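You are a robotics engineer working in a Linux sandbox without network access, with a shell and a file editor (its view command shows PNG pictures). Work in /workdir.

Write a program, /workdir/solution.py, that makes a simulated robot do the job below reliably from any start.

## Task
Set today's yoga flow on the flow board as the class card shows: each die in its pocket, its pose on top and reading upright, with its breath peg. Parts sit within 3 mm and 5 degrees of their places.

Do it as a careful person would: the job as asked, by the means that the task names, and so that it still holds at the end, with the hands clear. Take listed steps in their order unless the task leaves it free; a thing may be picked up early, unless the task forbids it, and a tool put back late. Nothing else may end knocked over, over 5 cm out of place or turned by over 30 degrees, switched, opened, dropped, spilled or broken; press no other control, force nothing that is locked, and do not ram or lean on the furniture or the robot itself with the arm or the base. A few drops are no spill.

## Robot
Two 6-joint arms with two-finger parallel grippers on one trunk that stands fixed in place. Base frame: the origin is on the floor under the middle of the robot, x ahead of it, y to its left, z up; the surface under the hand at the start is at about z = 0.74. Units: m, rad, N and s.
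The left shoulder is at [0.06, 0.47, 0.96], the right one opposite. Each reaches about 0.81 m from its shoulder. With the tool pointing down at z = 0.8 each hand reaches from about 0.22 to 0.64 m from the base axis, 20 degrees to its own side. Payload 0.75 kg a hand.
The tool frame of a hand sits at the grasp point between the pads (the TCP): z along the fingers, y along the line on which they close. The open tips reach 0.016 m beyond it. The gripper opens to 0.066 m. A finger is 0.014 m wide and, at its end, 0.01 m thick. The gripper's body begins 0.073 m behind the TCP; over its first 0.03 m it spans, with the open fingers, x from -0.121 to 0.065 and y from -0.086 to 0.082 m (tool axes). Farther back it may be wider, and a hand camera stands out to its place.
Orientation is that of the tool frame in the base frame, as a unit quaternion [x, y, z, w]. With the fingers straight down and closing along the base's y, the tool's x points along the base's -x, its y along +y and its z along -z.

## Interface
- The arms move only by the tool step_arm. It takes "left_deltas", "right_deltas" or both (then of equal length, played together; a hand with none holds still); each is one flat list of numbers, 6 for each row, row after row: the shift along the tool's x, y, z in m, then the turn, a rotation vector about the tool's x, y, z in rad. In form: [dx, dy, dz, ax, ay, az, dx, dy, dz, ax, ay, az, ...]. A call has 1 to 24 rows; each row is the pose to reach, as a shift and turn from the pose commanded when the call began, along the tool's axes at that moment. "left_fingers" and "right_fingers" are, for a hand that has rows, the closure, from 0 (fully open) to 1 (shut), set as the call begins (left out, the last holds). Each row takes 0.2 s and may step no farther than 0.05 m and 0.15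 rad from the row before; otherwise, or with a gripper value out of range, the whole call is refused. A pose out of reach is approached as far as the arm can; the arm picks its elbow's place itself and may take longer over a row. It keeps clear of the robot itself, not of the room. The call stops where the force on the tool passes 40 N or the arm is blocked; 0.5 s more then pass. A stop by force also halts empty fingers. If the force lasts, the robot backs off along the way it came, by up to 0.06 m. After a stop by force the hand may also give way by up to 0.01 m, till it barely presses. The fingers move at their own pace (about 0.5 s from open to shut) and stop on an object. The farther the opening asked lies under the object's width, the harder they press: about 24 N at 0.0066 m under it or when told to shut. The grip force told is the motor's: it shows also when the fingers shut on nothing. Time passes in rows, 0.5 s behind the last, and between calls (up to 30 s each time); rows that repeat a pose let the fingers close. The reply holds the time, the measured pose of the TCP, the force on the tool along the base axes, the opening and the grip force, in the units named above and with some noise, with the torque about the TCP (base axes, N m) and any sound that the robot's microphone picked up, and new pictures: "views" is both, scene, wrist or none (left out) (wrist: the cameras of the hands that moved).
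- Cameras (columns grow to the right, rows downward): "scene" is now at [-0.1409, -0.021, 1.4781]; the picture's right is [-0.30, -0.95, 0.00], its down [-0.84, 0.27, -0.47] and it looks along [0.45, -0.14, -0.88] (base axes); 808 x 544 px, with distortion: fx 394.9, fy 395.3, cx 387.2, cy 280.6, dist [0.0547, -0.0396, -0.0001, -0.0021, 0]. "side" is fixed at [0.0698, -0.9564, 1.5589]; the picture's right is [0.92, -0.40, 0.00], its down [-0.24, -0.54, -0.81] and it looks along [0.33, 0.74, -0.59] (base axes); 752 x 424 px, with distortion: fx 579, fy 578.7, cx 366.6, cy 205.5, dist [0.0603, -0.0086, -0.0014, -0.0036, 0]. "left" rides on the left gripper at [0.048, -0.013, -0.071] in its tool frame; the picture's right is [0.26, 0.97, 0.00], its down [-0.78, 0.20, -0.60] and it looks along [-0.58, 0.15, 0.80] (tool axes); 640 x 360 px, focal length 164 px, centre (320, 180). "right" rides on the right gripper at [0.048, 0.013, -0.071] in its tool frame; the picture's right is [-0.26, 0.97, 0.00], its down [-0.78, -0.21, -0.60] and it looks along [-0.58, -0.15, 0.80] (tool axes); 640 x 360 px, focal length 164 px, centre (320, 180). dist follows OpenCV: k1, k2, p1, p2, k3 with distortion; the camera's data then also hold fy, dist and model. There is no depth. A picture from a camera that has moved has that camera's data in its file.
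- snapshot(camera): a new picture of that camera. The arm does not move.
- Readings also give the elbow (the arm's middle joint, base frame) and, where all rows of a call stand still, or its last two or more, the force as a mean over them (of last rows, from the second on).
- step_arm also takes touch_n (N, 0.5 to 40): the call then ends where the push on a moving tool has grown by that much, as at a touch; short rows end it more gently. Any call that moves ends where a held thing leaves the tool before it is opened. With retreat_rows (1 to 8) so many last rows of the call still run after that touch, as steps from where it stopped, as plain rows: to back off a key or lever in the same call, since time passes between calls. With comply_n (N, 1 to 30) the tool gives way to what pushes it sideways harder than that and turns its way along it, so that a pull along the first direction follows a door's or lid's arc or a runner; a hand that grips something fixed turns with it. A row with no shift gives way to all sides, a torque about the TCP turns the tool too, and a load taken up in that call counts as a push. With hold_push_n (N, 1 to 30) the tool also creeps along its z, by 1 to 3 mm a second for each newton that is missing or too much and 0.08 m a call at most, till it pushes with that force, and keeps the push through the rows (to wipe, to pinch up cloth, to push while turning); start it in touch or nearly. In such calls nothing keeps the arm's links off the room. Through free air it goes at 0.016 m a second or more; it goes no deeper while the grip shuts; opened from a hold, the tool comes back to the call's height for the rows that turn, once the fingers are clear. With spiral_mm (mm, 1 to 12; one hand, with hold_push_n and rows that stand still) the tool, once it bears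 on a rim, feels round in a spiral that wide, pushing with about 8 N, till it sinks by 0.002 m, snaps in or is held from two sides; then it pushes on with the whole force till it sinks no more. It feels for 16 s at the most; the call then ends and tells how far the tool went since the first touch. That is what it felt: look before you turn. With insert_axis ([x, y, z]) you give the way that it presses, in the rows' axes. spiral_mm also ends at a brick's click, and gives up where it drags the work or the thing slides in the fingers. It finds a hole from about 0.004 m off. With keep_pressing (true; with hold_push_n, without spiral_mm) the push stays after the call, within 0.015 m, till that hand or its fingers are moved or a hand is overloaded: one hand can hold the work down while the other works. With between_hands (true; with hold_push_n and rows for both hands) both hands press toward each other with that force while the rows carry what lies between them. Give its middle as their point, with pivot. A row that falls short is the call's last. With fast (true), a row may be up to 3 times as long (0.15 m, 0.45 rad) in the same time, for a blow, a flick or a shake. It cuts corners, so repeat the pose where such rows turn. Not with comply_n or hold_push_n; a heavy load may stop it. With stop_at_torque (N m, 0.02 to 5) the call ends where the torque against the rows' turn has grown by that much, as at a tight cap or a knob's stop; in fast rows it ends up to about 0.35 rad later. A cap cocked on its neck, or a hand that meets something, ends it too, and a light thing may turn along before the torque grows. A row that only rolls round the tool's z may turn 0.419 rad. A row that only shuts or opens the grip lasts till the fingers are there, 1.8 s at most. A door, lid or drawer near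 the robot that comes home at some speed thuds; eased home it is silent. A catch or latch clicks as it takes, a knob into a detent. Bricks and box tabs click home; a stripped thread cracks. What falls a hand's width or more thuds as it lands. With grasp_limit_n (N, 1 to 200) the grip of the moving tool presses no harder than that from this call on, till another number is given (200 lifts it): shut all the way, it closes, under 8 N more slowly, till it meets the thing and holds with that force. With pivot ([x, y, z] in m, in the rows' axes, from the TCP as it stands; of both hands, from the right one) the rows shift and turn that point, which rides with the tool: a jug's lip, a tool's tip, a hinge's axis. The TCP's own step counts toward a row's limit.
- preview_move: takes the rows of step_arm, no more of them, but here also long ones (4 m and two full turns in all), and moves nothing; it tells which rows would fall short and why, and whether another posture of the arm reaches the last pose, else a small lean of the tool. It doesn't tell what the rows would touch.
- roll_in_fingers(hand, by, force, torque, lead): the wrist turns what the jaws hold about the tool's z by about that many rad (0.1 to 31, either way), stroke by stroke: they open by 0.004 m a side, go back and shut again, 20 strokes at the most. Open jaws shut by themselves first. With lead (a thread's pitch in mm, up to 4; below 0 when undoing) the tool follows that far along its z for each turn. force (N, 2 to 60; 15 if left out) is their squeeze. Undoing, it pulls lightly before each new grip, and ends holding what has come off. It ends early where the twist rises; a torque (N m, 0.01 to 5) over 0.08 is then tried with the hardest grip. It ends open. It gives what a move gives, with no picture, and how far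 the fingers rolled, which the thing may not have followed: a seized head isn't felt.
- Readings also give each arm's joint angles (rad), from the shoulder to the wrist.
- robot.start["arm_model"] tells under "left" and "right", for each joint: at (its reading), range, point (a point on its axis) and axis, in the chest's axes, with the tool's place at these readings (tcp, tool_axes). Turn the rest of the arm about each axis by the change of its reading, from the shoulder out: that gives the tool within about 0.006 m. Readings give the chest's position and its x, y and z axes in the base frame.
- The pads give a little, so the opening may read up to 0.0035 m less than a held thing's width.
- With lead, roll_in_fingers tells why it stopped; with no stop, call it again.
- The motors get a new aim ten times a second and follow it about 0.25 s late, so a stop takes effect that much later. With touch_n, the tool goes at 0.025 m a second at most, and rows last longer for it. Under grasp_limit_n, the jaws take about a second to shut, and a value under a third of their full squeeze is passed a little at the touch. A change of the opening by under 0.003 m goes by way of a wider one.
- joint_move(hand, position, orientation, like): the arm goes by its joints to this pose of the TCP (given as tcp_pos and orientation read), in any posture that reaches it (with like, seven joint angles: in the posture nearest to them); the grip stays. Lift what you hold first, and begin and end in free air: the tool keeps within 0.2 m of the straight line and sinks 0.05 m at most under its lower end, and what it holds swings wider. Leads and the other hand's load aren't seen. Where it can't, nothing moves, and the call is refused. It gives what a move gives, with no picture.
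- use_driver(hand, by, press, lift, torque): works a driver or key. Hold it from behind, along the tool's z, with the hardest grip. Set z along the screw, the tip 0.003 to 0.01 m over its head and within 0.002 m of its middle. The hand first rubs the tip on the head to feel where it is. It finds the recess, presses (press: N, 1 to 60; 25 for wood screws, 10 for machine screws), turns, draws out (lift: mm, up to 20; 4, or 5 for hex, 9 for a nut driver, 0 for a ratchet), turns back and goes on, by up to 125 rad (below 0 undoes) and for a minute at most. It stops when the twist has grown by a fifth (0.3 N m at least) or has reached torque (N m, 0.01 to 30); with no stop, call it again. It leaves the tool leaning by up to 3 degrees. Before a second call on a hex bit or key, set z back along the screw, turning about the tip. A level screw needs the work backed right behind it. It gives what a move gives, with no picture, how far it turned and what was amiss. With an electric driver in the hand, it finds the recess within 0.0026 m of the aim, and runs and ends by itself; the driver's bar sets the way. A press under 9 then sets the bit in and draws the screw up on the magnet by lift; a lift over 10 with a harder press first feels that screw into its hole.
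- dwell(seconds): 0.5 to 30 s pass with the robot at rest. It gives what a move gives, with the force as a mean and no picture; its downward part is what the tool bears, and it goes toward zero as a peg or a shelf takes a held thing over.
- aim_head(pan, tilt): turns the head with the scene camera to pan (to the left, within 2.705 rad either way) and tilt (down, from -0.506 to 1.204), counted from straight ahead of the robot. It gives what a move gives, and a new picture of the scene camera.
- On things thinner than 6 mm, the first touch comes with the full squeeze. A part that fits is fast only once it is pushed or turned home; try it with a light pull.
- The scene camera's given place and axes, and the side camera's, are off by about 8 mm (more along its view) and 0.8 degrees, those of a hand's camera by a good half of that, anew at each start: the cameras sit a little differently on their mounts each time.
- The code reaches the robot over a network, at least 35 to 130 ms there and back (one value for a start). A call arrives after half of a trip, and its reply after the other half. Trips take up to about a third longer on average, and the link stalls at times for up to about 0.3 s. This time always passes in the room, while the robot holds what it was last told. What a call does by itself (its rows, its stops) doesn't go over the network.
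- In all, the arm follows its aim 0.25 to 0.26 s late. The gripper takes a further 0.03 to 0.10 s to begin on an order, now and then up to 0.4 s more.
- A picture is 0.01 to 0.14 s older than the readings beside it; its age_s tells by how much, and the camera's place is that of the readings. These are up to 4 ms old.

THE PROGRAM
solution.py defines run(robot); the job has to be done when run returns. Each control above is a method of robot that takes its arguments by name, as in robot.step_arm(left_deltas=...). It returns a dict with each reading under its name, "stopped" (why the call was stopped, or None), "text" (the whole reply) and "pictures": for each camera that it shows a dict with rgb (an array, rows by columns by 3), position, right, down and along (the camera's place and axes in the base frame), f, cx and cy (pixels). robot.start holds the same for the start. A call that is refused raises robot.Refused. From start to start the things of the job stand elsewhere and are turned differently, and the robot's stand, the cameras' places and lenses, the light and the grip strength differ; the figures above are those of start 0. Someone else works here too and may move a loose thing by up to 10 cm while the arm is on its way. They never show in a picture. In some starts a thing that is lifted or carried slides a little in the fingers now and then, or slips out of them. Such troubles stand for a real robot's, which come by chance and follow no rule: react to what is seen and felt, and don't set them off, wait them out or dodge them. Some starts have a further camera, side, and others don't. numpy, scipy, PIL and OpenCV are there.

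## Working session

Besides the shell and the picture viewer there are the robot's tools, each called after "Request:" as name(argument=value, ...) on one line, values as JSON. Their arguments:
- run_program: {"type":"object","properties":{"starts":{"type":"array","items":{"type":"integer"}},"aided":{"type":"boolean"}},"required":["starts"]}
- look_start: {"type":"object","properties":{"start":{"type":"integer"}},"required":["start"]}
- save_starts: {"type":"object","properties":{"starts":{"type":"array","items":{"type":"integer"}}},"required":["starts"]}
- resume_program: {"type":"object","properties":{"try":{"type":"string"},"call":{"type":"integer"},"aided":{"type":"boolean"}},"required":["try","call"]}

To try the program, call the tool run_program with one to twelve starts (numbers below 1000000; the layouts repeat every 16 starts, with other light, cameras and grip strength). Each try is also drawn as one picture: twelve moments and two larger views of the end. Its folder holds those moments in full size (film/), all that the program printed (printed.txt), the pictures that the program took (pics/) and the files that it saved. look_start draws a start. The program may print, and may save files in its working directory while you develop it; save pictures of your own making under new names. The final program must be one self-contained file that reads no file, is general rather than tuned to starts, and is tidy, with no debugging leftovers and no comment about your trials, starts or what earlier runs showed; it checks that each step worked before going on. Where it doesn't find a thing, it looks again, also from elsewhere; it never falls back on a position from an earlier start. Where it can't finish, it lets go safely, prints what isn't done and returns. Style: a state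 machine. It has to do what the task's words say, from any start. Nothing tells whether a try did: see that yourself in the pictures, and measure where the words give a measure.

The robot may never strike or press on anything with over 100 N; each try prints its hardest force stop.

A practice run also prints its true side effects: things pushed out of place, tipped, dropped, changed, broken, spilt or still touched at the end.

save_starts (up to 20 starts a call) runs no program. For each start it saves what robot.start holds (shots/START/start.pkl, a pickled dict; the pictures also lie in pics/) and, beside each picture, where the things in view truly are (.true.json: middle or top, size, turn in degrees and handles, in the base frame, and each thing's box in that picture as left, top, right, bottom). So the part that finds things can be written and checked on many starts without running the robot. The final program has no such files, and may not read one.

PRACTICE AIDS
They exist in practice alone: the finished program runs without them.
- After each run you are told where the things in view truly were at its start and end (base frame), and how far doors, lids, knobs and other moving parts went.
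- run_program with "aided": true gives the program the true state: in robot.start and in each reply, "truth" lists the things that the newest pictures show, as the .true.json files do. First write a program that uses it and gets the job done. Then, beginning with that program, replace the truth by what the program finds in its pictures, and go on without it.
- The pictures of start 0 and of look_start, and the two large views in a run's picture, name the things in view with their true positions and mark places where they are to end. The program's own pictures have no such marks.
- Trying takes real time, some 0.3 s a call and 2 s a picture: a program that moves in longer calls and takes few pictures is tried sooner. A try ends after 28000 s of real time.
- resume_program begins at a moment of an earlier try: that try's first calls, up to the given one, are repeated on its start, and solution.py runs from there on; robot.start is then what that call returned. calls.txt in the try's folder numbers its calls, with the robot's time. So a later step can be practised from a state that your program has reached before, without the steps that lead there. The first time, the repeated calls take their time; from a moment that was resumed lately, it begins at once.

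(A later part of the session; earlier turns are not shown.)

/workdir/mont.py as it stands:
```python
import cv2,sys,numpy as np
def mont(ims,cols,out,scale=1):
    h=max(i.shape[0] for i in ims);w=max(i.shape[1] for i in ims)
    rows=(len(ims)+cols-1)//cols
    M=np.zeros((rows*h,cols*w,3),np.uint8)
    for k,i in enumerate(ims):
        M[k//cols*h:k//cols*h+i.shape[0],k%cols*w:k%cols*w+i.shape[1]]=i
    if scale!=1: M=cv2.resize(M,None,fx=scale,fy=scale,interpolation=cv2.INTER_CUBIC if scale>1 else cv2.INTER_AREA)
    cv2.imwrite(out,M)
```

Request:
run_program(starts=[2,5,8,10,11,12,13,15], aided=true)

```text
start 2: the program ran to its end; ended at 6 s after 3 calls; force stops 0; side effects: none; picture: runs/010_start2/film.png
truly, at the start (base frame, m): flow board middle [0.578, 0.035, 0.753], turned -88.0 degrees; green pose die middle [0.364, -0.008, 0.76], turned -67.0 degrees; purple pose die middle [0.342, 0.267, 0.76], turned -160.0 degrees; red pose die middle [0.385, 0.063, 0.76], turned -155.0 degrees; yellow pose die middle [0.461, 0.266, 0.76], turned -68.0 degrees; teal pose die middle [0.321, 0.185, 0.76], turned -18.0 degrees; black pose die middle [0.436, -0.028, 0.76], turned 0.0 degrees; blue breath peg middle [0.523, -0.22, 0.755], turned -67.0 degrees; orange breath peg middle [0.46, -0.217, 0.755], turned 128.0 degrees; orange breath peg middle [0.312, 0.13, 0.755], turned -125.0 degrees; blue breath peg middle [0.42, -0.081, 0.755], turned -9.0 degrees; blue breath peg middle [0.469, 0.13, 0.755], turned -69.0 degrees; orange breath peg middle [0.349, -0.225, 0.755], turned 7.0 degrees; peg holder middle [0.395, -0.15, 0.75], turned -90.0 degrees
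truly, at the end (base frame, m): flow board middle [0.578, 0.035, 0.753], turned -88.0 degrees; green pose die middle [0.364, -0.008, 0.76], turned -67.0 degrees; purple pose die middle [0.342, 0.267, 0.76], turned -160.0 degrees; red pose die middle [0.385, 0.063, 0.76], turned -155.0 degrees; yellow pose die middle [0.461, 0.266, 0.76], turned -68.0 degrees; teal pose die middle [0.321, 0.185, 0.76], turned -18.0 degrees; black pose die middle [0.436, -0.028, 0.76], turned 0.0 degrees; blue breath peg middle [0.523, -0.22, 0.755], turned -67.0 degrees; orange breath peg middle [0.46, -0.217, 0.755], turned 128.0 degrees; orange breath peg middle [0.312, 0.13, 0.755], turned -125.0 degrees; blue breath peg middle [0.42, -0.081, 0.755], turned -9.0 degrees; blue breath peg middle [0.469, 0.13, 0.755], turned -69.0 degrees; orange breath peg middle [0.349, -0.225, 0.755], turned 7.0 degrees; white petal middle [0.43, 0.545, 0.784], turned -90.0 degrees; white petal middle [0.43, 0.601, 0.784], turned -90.0 degrees; white petal middle [0.43, 0.489, 0.784], turned -90.0 degrees

start 5: the program ran to its end; ended at 5 s after 3 calls; force stops 0; side effects: none; picture: runs/010_start5/film.png
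truly, at the start (base frame, m): flow board middle [0.538, -0.067, 0.753], turned 98.0 degrees; green pose die middle [0.326, -0.091, 0.76], turned -85.0 degrees; purple pose die middle [0.472, 0.225, 0.76], turned -72.0 degrees; red pose die middle [0.377, 0.091, 0.76], turned 166.0 degrees; yellow pose die middle [0.397, 0.183, 0.76], turned 67.0 degrees; teal pose die middle [0.284, 0.156, 0.76], turned 14.0 degrees; black pose die middle [0.37, -0.028, 0.76], turned 0.0 degrees; blue breath peg middle [0.295, 0.087, 0.755], turned 11.0 degrees; orange breath peg middle [0.34, -0.295, 0.755], turned 1.0 degrees; orange breath peg middle [0.41, -0.107, 0.755], turned -45.0 degrees; blue breath peg middle [0.264, -0.088, 0.755], turned 17.0 degrees; blue breath peg middle [0.302, -0.279, 0.755], turned 41.0 degrees; orange breath peg middle [0.301, -0.042, 0.755], turned -174.0 degrees; peg holder middle [0.345, -0.2, 0.75], turned -90.0 degrees; white petal middle [0.38, 0.439, 0.784], turned -90.0 degrees
truly, at the end (base frame, m): flow board middle [0.538, -0.067, 0.753], turned 98.0 degrees; green pose die middle [0.326, -0.091, 0.76], turned -85.0 degrees; purple pose die middle [0.472, 0.225, 0.76], turned -72.0 degrees; red pose die middle [0.377, 0.091, 0.76], turned 166.0 degrees; yellow pose die middle [0.397, 0.183, 0.76], turned 67.0 degrees; teal pose die middle [0.284, 0.156, 0.76], turned 14.0 degrees; black pose die middle [0.37, -0.028, 0.76], turned 0.0 degrees; blue breath peg middle [0.295, 0.087, 0.755], turned 11.0 degrees; orange breath peg middle [0.34, -0.295, 0.755], turned 1.0 degrees; orange breath peg middle [0.41, -0.107, 0.755], turned -45.0 degrees; blue breath peg middle [0.264, -0.088, 0.755], turned 17.0 degrees; blue breath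 peg middle [0.302, -0.279, 0.755], turned 41.0 degrees; orange breath peg middle [0.301, -0.042, 0.755], turned -174.0 degrees; white petal middle [0.38, 0.551, 0.784], turned -90.0 degrees; white petal middle [0.38, 0.495, 0.784], turned -90.0 degrees; white petal middle [0.38, 0.607, 0.784], turned -90.0 degrees

start 8: the program ran to its end; ended at 5 s after 3 calls; force stops 0; side effects: none; picture: runs/010_start8/film.png
truly, at the start (base frame, m): flow board middle [0.567, 0.135, 0.753], turned -95.0 degrees; green pose die middle [0.316, -0.001, 0.76], turned -101.0 degrees; purple pose die middle [0.421, 0.354, 0.76], turned -40.0 degrees; red pose die middle [0.389, 0.105, 0.76], turned 178.0 degrees; yellow pose die middle [0.393, 0.253, 0.76], turned 57.0 degrees; teal pose die middle [0.321, 0.199, 0.76], turned -41.0 degrees; black pose die middle [0.397, 0.037, 0.76], turned 36.0 degrees; blue breath peg middle [0.363, -0.197, 0.755], turned 150.0 degrees; orange breath peg middle [0.314, -0.175, 0.755], turned -3.0 degrees; orange breath peg middle [0.265, 0.021, 0.755], turned -164.0 degrees; blue breath peg middle [0.296, 0.097, 0.755], turned 151.0 degrees; blue breath peg middle [0.337, 0.069, 0.755], turned 38.0 degrees; orange breath peg middle [0.455, -0.099, 0.755], turned -30.0 degrees; peg holder middle [0.345, -0.1, 0.75], turned -90.0 degrees; white petal middle [0.38, 0.539, 0.784], turned -90.0 degrees; white petal middle [0.465, 0.567, 0.784], turned -90.0 degrees
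truly, at the end (base frame, m): flow board middle [0.567, 0.135, 0.753], turned -95.0 degrees; green pose die middle [0.316, -0.001, 0.76], turned -101.0 degrees; purple pose die middle [0.421, 0.354, 0.76], turned -40.0 degrees; red pose die middle [0.389, 0.105, 0.76], turned 178.0 degrees; yellow pose die middle [0.393, 0.253, 0.76], turned 57.0 degrees; teal pose die middle [0.321, 0.199, 0.76], turned -41.0 degrees; black pose die middle [0.397, 0.037, 0.76], turned 36.0 degrees; blue breath peg middle [0.363, -0.197, 0.755], turned 150.0 degrees; orange breath peg middle [0.314, -0.175, 0.755], turned -3.0 degrees; orange breath peg middle [0.265, 0.021, 0.755], turned -164.0 degrees; blue breath peg middle [0.296, 0.097, 0.755], turned 151.0 degrees; blue breath peg middle [0.337, 0.069, 0.755], turned 38.0 degrees; orange breath peg middle [0.455, -0.099, 0.755], turned -30.0 degrees; white petal middle [0.38, 0.539, 0.784], turned -90.0 degrees; white petal middle [0.38, 0.595, 0.784], turned -90.0 degrees; white petal middle [0.38, 0.651, 0.784], turned -90.0 degrees

start 10: the program ran to its end; ended at 6 s after 3 calls; force stops 0; side effects: none; picture: runs/010_start10/film.png
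truly, at the start (base frame, m): flow board middle [0.586, 0.095, 0.753], turned -95.0 degrees; green pose die middle [0.369, -0.015, 0.76], turned -95.0 degrees; purple pose die middle [0.32, 0.076, 0.76], turned 11.0 degrees; red pose die middle [0.397, 0.062, 0.76], turned -148.0 degrees; yellow pose die middle [0.391, 0.295, 0.76], turned -74.0 degrees; teal pose die middle [0.333, 0.187, 0.76], turned -29.0 degrees; black pose die middle [0.433, -0.013, 0.76], turned -25.0 degrees; blue breath peg middle [0.465, -0.236, 0.755], turned 170.0 degrees; orange breath peg middle [0.434, 0.154, 0.755], turned -21.0 degrees; orange breath peg middle [0.356, -0.19, 0.749], turned -180.0 degrees; blue breath peg middle [0.451, 0.053, 0.755], turned -167.0 degrees; blue breath peg middle [0.316, -0.067, 0.755], turned 16.0 degrees; orange breath peg middle [0.381, 0.133, 0.755], turned 19.0 degrees; peg holder middle [0.409, -0.119, 0.75], turned -90.0 degrees
truly, at the end (base frame, m): flow board middle [0.586, 0.095, 0.753], turned -95.0 degrees; green pose die middle [0.369, -0.015, 0.76], turned -95.0 degrees; purple pose die middle [0.32, 0.076, 0.76], turned 11.0 degrees; red pose die middle [0.397, 0.062, 0.76], turned -148.0 degrees; yellow pose die middle [0.391, 0.295, 0.76], turned -74.0 degrees; teal pose die middle [0.333, 0.187, 0.76], turned -29.0 degrees; black pose die middle [0.433, -0.013, 0.76], turned -25.0 degrees; blue breath peg middle [0.465, -0.236, 0.755], turned 170.0 degrees; orange breath peg middle [0.434, 0.154, 0.755], turned -21.0 degrees; orange breath peg middle [0.356, -0.19, 0.749], turned -180.0 degrees; blue breath peg middle [0.451, 0.053, 0.755], turned -167.0 degrees; blue breath peg middle [0.316, -0.067, 0.755], turned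 16.0 degrees; orange breath peg middle [0.381, 0.133, 0.755], turned 19.0 degrees; white petal middle [0.43, 0.545, 0.784], turned -90.0 degrees; white petal middle [0.43, 0.601, 0.784], turned -90.0 degrees; white petal middle [0.43, 0.489, 0.784], turned -90.0 degrees

start 11: the program ran to its end; ended at 5 s after 3 calls; force stops 0; side effects: none; picture: runs/010_start11/film.png
truly, at the start (base frame, m): flow board middle [0.582, 0.132, 0.753], turned -95.0 degrees; green pose die middle [0.381, 0.095, 0.76], turned -73.0 degrees; purple pose die middle [0.457, 0.321, 0.76], turned 178.0 degrees; red pose die middle [0.398, 0.175, 0.76], turned -170.0 degrees; yellow pose die middle [0.355, 0.356, 0.76], turned 144.0 degrees; teal pose die middle [0.403, 0.25, 0.76], turned -36.0 degrees; black pose die middle [0.463, 0.076, 0.76], turned 3.0 degrees; blue breath peg middle [0.399, 0.023, 0.755], turned 82.0 degrees; orange breath peg middle [0.338, 0.297, 0.755], turned -100.0 degrees; orange breath peg middle [0.343, 0.021, 0.755], turned 116.0 degrees; blue breath peg middle [0.543, -0.125, 0.755], turned -10.0 degrees; blue breath peg middle [0.451, 0.025, 0.755], turned 171.0 degrees; orange breath peg middle [0.322, 0.123, 0.755], turned -157.0 degrees; peg holder middle [0.395, -0.05, 0.75], turned -90.0 degrees; white petal middle [0.43, 0.589, 0.784], turned -90.0 degrees; white petal middle [0.515, 0.617, 0.784], turned -90.0 degrees
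truly, at the end (base frame, m): flow board middle [0.582, 0.132, 0.753], turned -95.0 degrees; green pose die middle [0.381, 0.095, 0.76], turned -73.0 degrees; purple pose die middle [0.457, 0.321, 0.76], turned 178.0 degrees; red pose die middle [0.398, 0.175, 0.76], turned -170.0 degrees; yellow pose die middle [0.355, 0.356, 0.76], turned 144.0 degrees; teal pose die middle [0.403, 0.25, 0.76], turned -36.0 degrees; black pose die middle [0.463, 0.076, 0.76], turned 3.0 degrees; blue breath peg middle [0.399, 0.023, 0.755], turned 82.0 degrees; orange breath peg middle [0.338, 0.297, 0.755], turned -100.0 degrees; orange breath peg middle [0.343, 0.021, 0.755], turned 116.0 degrees; blue breath peg middle [0.543, -0.125, 0.755], turned -10.0 degrees; blue breath peg middle [0.451, 0.025, 0.755], turned 171.0 degrees; orange breath peg middle [0.322, 0.123, 0.755], turned -157.0 degrees; white petal middle [0.43, 0.589, 0.784], turned -90.0 degrees; white petal middle [0.43, 0.645, 0.784], turned -90.0 degrees; white petal middle [0.43, 0.701, 0.784], turned -90.0 degrees

start 12: the program ran to its end; ended at 5 s after 3 calls; force stops 0; side effects: none; picture: runs/010_start12/film.png
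truly, at the start (base frame, m): flow board middle [0.597, 0.189, 0.753], turned -88.0 degrees; green pose die middle [0.329, 0.068, 0.76], turned -57.0 degrees; purple pose die middle [0.401, 0.426, 0.76], turned -158.0 degrees; red pose die middle [0.468, 0.137, 0.76], turned 178.0 degrees; yellow pose die middle [0.48, 0.326, 0.76], turned -23.0 degrees; teal pose die middle [0.396, 0.226, 0.76], turned -28.0 degrees; black pose die middle [0.406, 0.105, 0.76], turned 0.0 degrees; blue breath peg middle [0.506, -0.104, 0.755], turned 69.0 degrees; orange breath peg middle [0.45, -0.135, 0.755], turned 0.0 degrees; orange breath peg middle [0.402, -0.135, 0.755], turned -115.0 degrees; blue breath peg middle [0.493, 0.0, 0.755], turned 162.0 degrees; blue breath peg middle [0.467, 0.073, 0.755], turned -107.0 degrees; orange breath peg middle [0.329, 0.236, 0.755], turned -153.0 degrees; peg holder middle [0.395, -0.05, 0.75], turned -90.0 degrees; white petal middle [0.43, 0.589, 0.784], turned -90.0 degrees; white petal middle [0.515, 0.617, 0.784], turned -90.0 degrees
truly, at the end (base frame, m): flow board middle [0.597, 0.189, 0.753], turned -88.0 degrees; green pose die middle [0.329, 0.068, 0.76], turned -57.0 degrees; purple pose die middle [0.401, 0.426, 0.76], turned -158.0 degrees; red pose die middle [0.468, 0.137, 0.76], turned 178.0 degrees; yellow pose die middle [0.48, 0.326, 0.76], turned -23.0 degrees; teal pose die middle [0.396, 0.226, 0.76], turned -28.0 degrees; black pose die middle [0.406, 0.105, 0.76], turned 0.0 degrees; blue breath peg middle [0.506, -0.104, 0.755], turned 69.0 degrees; orange breath peg middle [0.45, -0.135, 0.755], turned 0.0 degrees; orange breath peg middle [0.402, -0.135, 0.755], turned -115.0 degrees; blue breath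 peg middle [0.493, 0.0, 0.755], turned 162.0 degrees; blue breath peg middle [0.467, 0.073, 0.755], turned -107.0 degrees; orange breath peg middle [0.329, 0.236, 0.755], turned -153.0 degrees; white petal middle [0.43, 0.589, 0.784], turned -90.0 degrees; white petal middle [0.43, 0.645, 0.784], turned -90.0 degrees; white petal middle [0.43, 0.701, 0.784], turned -90.0 degrees

start 13: the program ran to its end; ended at 6 s after 3 calls; force stops 0; side effects: none; picture: runs/010_start13/film.png
truly, at the start (base frame, m): flow board middle [0.587, 0.199, 0.753], turned -80.0 degrees; green pose die middle [0.333, 0.191, 0.76], turned -88.0 degrees; purple pose die middle [0.369, 0.364, 0.76], turned -45.0 degrees; red pose die middle [0.423, 0.205, 0.76], turned -145.0 degrees; yellow pose die middle [0.428, 0.284, 0.76], turned -62.0 degrees; teal pose die middle [0.322, 0.266, 0.76], turned -9.0 degrees; black pose die middle [0.44, 0.108, 0.76], turned -7.0 degrees; blue breath peg middle [0.44, 0.033, 0.755], turned 92.0 degrees; orange breath peg middle [0.516, -0.052, 0.755], turned 178.0 degrees; orange breath peg middle [0.307, 0.104, 0.755], turned 94.0 degrees; blue breath peg middle [0.371, 0.046, 0.755], turned -30.0 degrees; blue breath peg middle [0.638, -0.059, 0.755], turned 105.0 degrees; orange breath peg middle [0.384, -0.128, 0.755], turned -131.0 degrees; peg holder middle [0.395, -0.05, 0.75], turned -90.0 degrees; white petal middle [0.43, 0.589, 0.784], turned -90.0 degrees
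truly, at the end (base frame, m): flow board middle [0.587, 0.199, 0.753], turned -80.0 degrees; green pose die middle [0.333, 0.191, 0.76], turned -88.0 degrees; purple pose die middle [0.369, 0.364, 0.76], turned -45.0 degrees; red pose die middle [0.423, 0.205, 0.76], turned -145.0 degrees; yellow pose die middle [0.428, 0.284, 0.76], turned -62.0 degrees; teal pose die middle [0.322, 0.266, 0.76], turned -9.0 degrees; black pose die middle [0.44, 0.108, 0.76], turned -7.0 degrees; blue breath peg middle [0.44, 0.033, 0.755], turned 92.0 degrees; orange breath peg middle [0.516, -0.052, 0.755], turned 178.0 degrees; orange breath peg middle [0.307, 0.104, 0.755], turned 94.0 degrees; blue breath peg middle [0.371, 0.046, 0.755], turned -30.0 degrees; blue breath peg middle [0.638, -0.059, 0.755], turned 105.0 degrees; orange breath peg middle [0.384, -0.128, 0.755], turned -131.0 degrees; white petal middle [0.43, 0.589, 0.784], turned -90.0 degrees; white petal middle [0.43, 0.645, 0.784], turned -90.0 degrees; white petal middle [0.43, 0.701, 0.784], turned -90.0 degrees

start 15: the program ran to its end; ended at 6 s after 3 calls; force stops 0; side effects: none; picture: runs/010_start15/film.png
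truly, at the start (base frame, m): flow board middle [0.59, 0.123, 0.753], turned -92.0 degrees; green pose die middle [0.348, 0.11, 0.76], turned -69.0 degrees; purple pose die middle [0.514, 0.383, 0.76], turned -172.0 degrees; red pose die middle [0.458, 0.218, 0.76], turned -164.0 degrees; yellow pose die middle [0.466, 0.321, 0.76], turned -164.0 degrees; teal pose die middle [0.34, 0.291, 0.76], turned -33.0 degrees; black pose die middle [0.445, 0.078, 0.76], turned 7.0 degrees; blue breath peg middle [0.305, 0.046, 0.755], turned -121.0 degrees; orange breath peg middle [0.407, -0.15, 0.755], turned -37.0 degrees; orange breath peg middle [0.403, 0.163, 0.755], turned 157.0 degrees; blue breath peg middle [0.316, -0.084, 0.755], turned -68.0 degrees; blue breath peg middle [0.344, -0.138, 0.755], turned -135.0 degrees; orange breath peg middle [0.468, -0.127, 0.755], turned 94.0 degrees; peg holder middle [0.395, -0.05, 0.75], turned -90.0 degrees
truly, at the end (base frame, m): flow board middle [0.59, 0.123, 0.753], turned -92.0 degrees; green pose die middle [0.348, 0.11, 0.76], turned -69.0 degrees; purple pose die middle [0.514, 0.383, 0.76], turned -172.0 degrees; red pose die middle [0.458, 0.218, 0.76], turned -164.0 degrees; yellow pose die middle [0.466, 0.321, 0.76], turned -164.0 degrees; teal pose die middle [0.34, 0.291, 0.76], turned -33.0 degrees; black pose die middle [0.445, 0.078, 0.76], turned 7.0 degrees; blue breath peg middle [0.305, 0.046, 0.755], turned -121.0 degrees; orange breath peg middle [0.407, -0.15, 0.755], turned -37.0 degrees; orange breath peg middle [0.403, 0.163, 0.755], turned 157.0 degrees; blue breath peg middle [0.316, -0.084, 0.755], turned -68.0 degrees; blue breath peg middle [0.344, -0.138, 0.755], turned -135.0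 degrees; orange breath peg middle [0.468, -0.127, 0.755], turned 94.0 degrees; white petal middle [0.43, 0.589, 0.784], turned -90.0 degrees; white petal middle [0.43, 0.645, 0.784], turned -90.0 degrees; white petal middle [0.43, 0.701, 0.784], turned -90.0 degrees
```

```bash
cd /workdir && cat mk.sh && cat dev.py && wc -l src/*.py && cat src/head.py src/geo.py
```

```text
#!/bin/bash
cat src/head.py src/ink.py src/geo.py src/vis.py src/see.py src/survey.py src/arm.py exp/lab.py exp/$1.py > solution.py; python3 -m py_compile solution.py
import pickle,json,glob,sys,time
from mont import mont
import os
for _m in ['head','ink','geo','vis','see','survey','arm','plan','job']:
    if os.path.exists(f'src/{_m}.py'): exec(compile(open(f'src/{_m}.py').read(),f'src/{_m}.py','exec'))
np.set_printoptions(precision=1,suppress=True,linewidth=200,sign=' ')
def rd(r,h): return pose(Rotation.from_quat(r[h+'_orientation']).as_matrix(), r[h+'_tcp_pos'])
def canvas(view,z=2): return cv2.resize(np.clip(view.rgb[...,::-1],0,255).astype(np.uint8),None,fx=z,fy=z,interpolation=cv2.INTER_CUBIC)
def dots(im,uv,col,z=2,r=1):
    for u in uv:
        if np.abs(u).max()<3000: cv2.circle(im,(int((u[0]+.5)*z*8-4),int((u[1]+.5)*z*8-4)),r*8,col,-1,shift=3)
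def looks(runs,tags=None):
    """yield (run, tag, hand, View, state, truth) for logged wrist looks"""
    for run in runs:
        L=pickle.load(open(run+'/log.pkl','rb')); pic=None
        for tag,n,k,r in L:
            if n=='snapshot': pic=r
            if n=='state' and (tags is None or tag in tags):
                h=k['hand']; v=View(pic['pictures'][h],k['T']@k['mount'],k['gain']); v.block_fingers(k['mount'],k['width'])
                yield run,tag,h,v,k,pic.get('truth')
def surveys(runs):
    for run in runs:
        L=pickle.load(open(run+'/log.pkl','rb'))
        for tag,n,k,r in L:
            if n=='aim_head': yield run,r['pictures']['scene'],r.get('truth')
def layout(s):
    out={}
    for f in sorted(glob.glob(f'shots/{s%16}/pics/*.true.json')):
        d=json.load(open(f))
        for t in (d if isinstance(d,list) else d['things']): out[(t['name'],tuple(t['centre']))]=t
    return list(out.values())
  129 src/arm.py
  105 src/geo.py
   47 src/head.py
   29 src/ink.py
   45 src/kin.py
  223 src/plan.py
  277 src/see.py
  127 src/survey.py
  289 src/vis.py
   16 src/vis0.py
 1287 total
import base64
import enum
import functools
import zlib

import cv2
import numpy as np
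from scipy.spatial.transform import Rotation

UP = np.array([0.0, 0.0, 1.0])
TABLE = 0.74
GREY = 100.0
SLOTS = 6
BOARD_HALF = np.array([0.215, 0.065, 0.013])
BOARD_ROUND = 0.002
BOARD_TOP = TABLE + 0.026
PITCH, POCKET_V, POCKET_HALF, HOLE_V, HOLE_RADIUS = 0.068, 0.016, 0.0205, -0.040, 0.0048
COLOURS = {"wood": (33, 12, 0.17, 0.3), "red": (357, 11, 0.4, 0.6), "orange": (24, 9, -0.02, 0.07), "yellow": (50, 9, 0.55, 0.7),
           "green": (108, 28, 0.3, 0.45), "teal": (183, 17, 0.35, 0.55), "blue": (222, 14, 0.3, 0.48), "purple": (274, 22, 0.28, 0.42)}
TIP = np.array([0.004, 0, 0.0164])
FINGER_OUTLINE = [((9.3, 0, 16.4), (-1.1, 0, 16.4), 4, 0.25, 0.75), ((-1.1, 0, 16.4), (-22.3, 6, -40), 14, 0.08, 0.9),
                  ((15.7, 18.4, -20), (9.3, 0, 16.4), 12, 0.1, 0.92)]
FINGER_PIECES = [
    [(9.3, 0, 16.4), (-1.1, 0, 16.4), (-22.3, 6, -40), (18.8, 5.7, -36), (15.7, 18.4, -20), (-14, 18.4, -20), (19, 24, -34), (-22, 26, -42)],
    [(x, y, z) for x, z in ((18.8, -36), (24, -44), (25.5, -49), (24, -54), (19, -57.5), (-19, -57.5), (-25, -52), (-25, -45)) for y in (6.5, 27)],
    [(x, y, z) for x in (-19, 19) for y in (7.7, 27) for z in (-57, -72)]]
FULL_OPENING = 0.066
SAG = np.array([[0, 0, 0], [15.7, 10.8, 2.6], [0, 9.5, 2.9], [0, 0, 8], [0, 0, 6], [0, 0, 0]]) * 1e-3
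PLAY, PLAY_BY_LOAD = np.array([4.4, 3.0, 5.5, 2.0, 1.0, 3.5]) * 1e-3, np.array([0, 0.5, 0, 0, 0, 0])
OFFSET_SPREAD = np.array([0.02, 0.02, 0.02, 0.04, 0.04, 0.04] + [0.008] * 3 + [0.004] * 3 + [0.02] * 3)
SCATTER = np.array([0.0006] * 3 + [0.003] * 3)
DIE_HALF, DIE_ROUND, POCKET_DEPTH = 0.02, 0.002, 0.012
HEAD_RADIUS, HEAD_HALF, HEAD_ROUND, STEM_RADIUS, STEM_END = 0.009, 0.010, 0.0015, 0.004, -0.021
DICE = {"green": ("COW", "STAFF", "TREE"), "purple": ("CAT", "STAR", "BOAT"), "red": ("DOG", "WHEEL", "CHAIR"),
        "yellow": ("PLANK", "TREE", "STAR"), "teal": ("COBRA", "BOAT", "WHEEL"), "black": ("CHILD", "CHAIR", "STAFF")}
BREATHS = ("blue", "orange")
WORK_AREA = np.array([[0.17, -0.37], [0.74, 0.58]])
HOLDER_HALF = np.array([0.04, 0.062, 0.01])
CARD_WIDTH, CARD_LENGTH, CARD_LEAN, CARD_PITCH, CARD_DOTS, CARD_TILES, CARD_SCALE = 0.42, 0.3, 0.52, 0.0672, 0.1165, 0.174, 1.5
HAND_BOXES = [((-0.036, -0.086, -0.115), (0.036, 0.086, -0.073)), ((-0.125, -0.024, -0.14), (-0.036, 0.024, -0.088)),
              ((-0.035, -0.035, -0.23), (0.035, 0.035, -0.115))]
CAMERA_BLOCK = np.array([(x, y, -0.14) for x in (-0.125, -0.095, -0.065) for y in (-0.024, 0, 0.024)])
ROBOT_PLATE = np.array([(x, y, 0.835) for x in (-0.1, 0.175) for y in (-0.75, 0.75)])
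GRIP = np.array([0.004, 0, 0.0124])
HOVER = 0.05
RISK_BY_MARGIN = {0.012: 0.0, 0.008: 0.2, 0.005: 0.7, 0.002: 2.5}
REGRASP_COST = 1.0


# ---------------------------------------------------------------- geometry

def rx(a):
    c, s = np.cos(a), np.sin(a)
    return np.array([[1.0, 0, 0], [0, c, -s], [0, s, c]])


def ry(a):
    c, s = np.cos(a), np.sin(a)
    return np.array([[c, 0, s], [0, 1.0, 0], [-s, 0, c]])


def rz(a):
    c, s = np.cos(a), np.sin(a)
    return np.array([[c, -s, 0], [s, c, 0], [0, 0, 1.0]])


def rot(v):
    return cv2.Rodrigues(np.array(v, float))[0]


def rotvec(R):
    return Rotation.from_matrix(R).as_rotvec()


def pose(R=np.eye(3), p=(0, 0, 0)):
    T = np.eye(4)
    T[:3, :3], T[:3, 3] = R, p
    return T


def inv(T):
    return pose(T[:3, :3].T, -T[:3, :3].T @ T[:3, 3])


def apply(T, X):
    return X @ T[:3, :3].T + T[:3, 3]


def twist(x):
    return pose(rot(x[3:]), x[:3])


def untwist(T):
    return np.r_[T[:3, 3], rotvec(T[:3, :3])]


def unit(v):
    return v / (np.linalg.norm(v, axis=-1, keepdims=True) + 1e-12)


def grid(*axes):
    return np.stack(np.meshgrid(*axes, indexing="ij"), -1).reshape(-1, len(axes))


def heading(v):
    return np.arctan2(v[1], v[0])


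def wrap(angle, period=2 * np.pi):
    return (angle + period / 2) % period - period / 2


def levelled(W):
    """The pose turned the least way that makes one of its axes vertical."""
    axis = W[:3, np.abs(W[2, :3]).argmax()]
    return pose(rot(np.cross(axis * np.sign(axis[2]), UP)) @ W[:3, :3], W[:3, 3])


def tool(p, yaw=0.0, tilt=0.0):
    """Tool pose with the fingers down, leaning out toward `yaw` by `tilt` (the camera's side goes down)."""
    return pose(rz(yaw) @ ry(np.pi - tilt), p)


# ---------------------------------------------------------------- arm kinematics

SIDE = {"left": -1.0, "right": 1.0}
SHOULDER = {"left": np.array([0.06, 0.47, 0.96]), "right": np.array([0.06, -0.47, 0.96])}
UPPER, BEND, FORE, HAND = 0.30585, 0.19595, 0.300, 0.1997
Q_LOW = np.array([-3.054, -1.815, 0.035, -3.054, -1.833, -3.054])
Q_HIGH = np.array([3.054, 1.222, 3.107, 3.054, 2.199, 3.054])


def fk(hand, q):
    s = SIDE[hand]
    A = rz(s * q[0])
    F = A @ ry(q[1] + q[2])
    R = F @ rz(s * q[3]) @ ry(q[4]) @ rz(s * q[5])
    return pose(R, SHOULDER[hand] + UPPER * (A @ ry(q[1] + BEND))[:, 2] + FORE * F[:, 2] + HAND * R[:, 2])


def ik(hand, T):
    """Joint angles with the elbow up and the wrist bent down, or None out of reach."""
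    s = SIDE[hand]
    w = T[:3, 3] - HAND * T[:3, 2] - SHOULDER[hand]
    cosine = (w @ w - UPPER ** 2 - FORE ** 2) / (2 * UPPER * FORE)
    if abs(cosine) >= 1:
        return None
    elbow = np.arccos(cosine)
    lean = np.arctan2(np.hypot(w[0], w[1]), w[2]) - np.arctan2(FORE * np.sin(elbow), UPPER + FORE * cosine)
    M = (rz(heading(w)) @ ry(lean + elbow)).T @ T[:3, :3]
    return np.array([s * heading(w), lean - BEND, elbow + BEND, s * np.arctan2(M[1, 2], M[0, 2]),
                     np.arccos(np.clip(M[2, 2], -1, 1)), s * np.arctan2(M[2, 1], -M[2, 0])])
```

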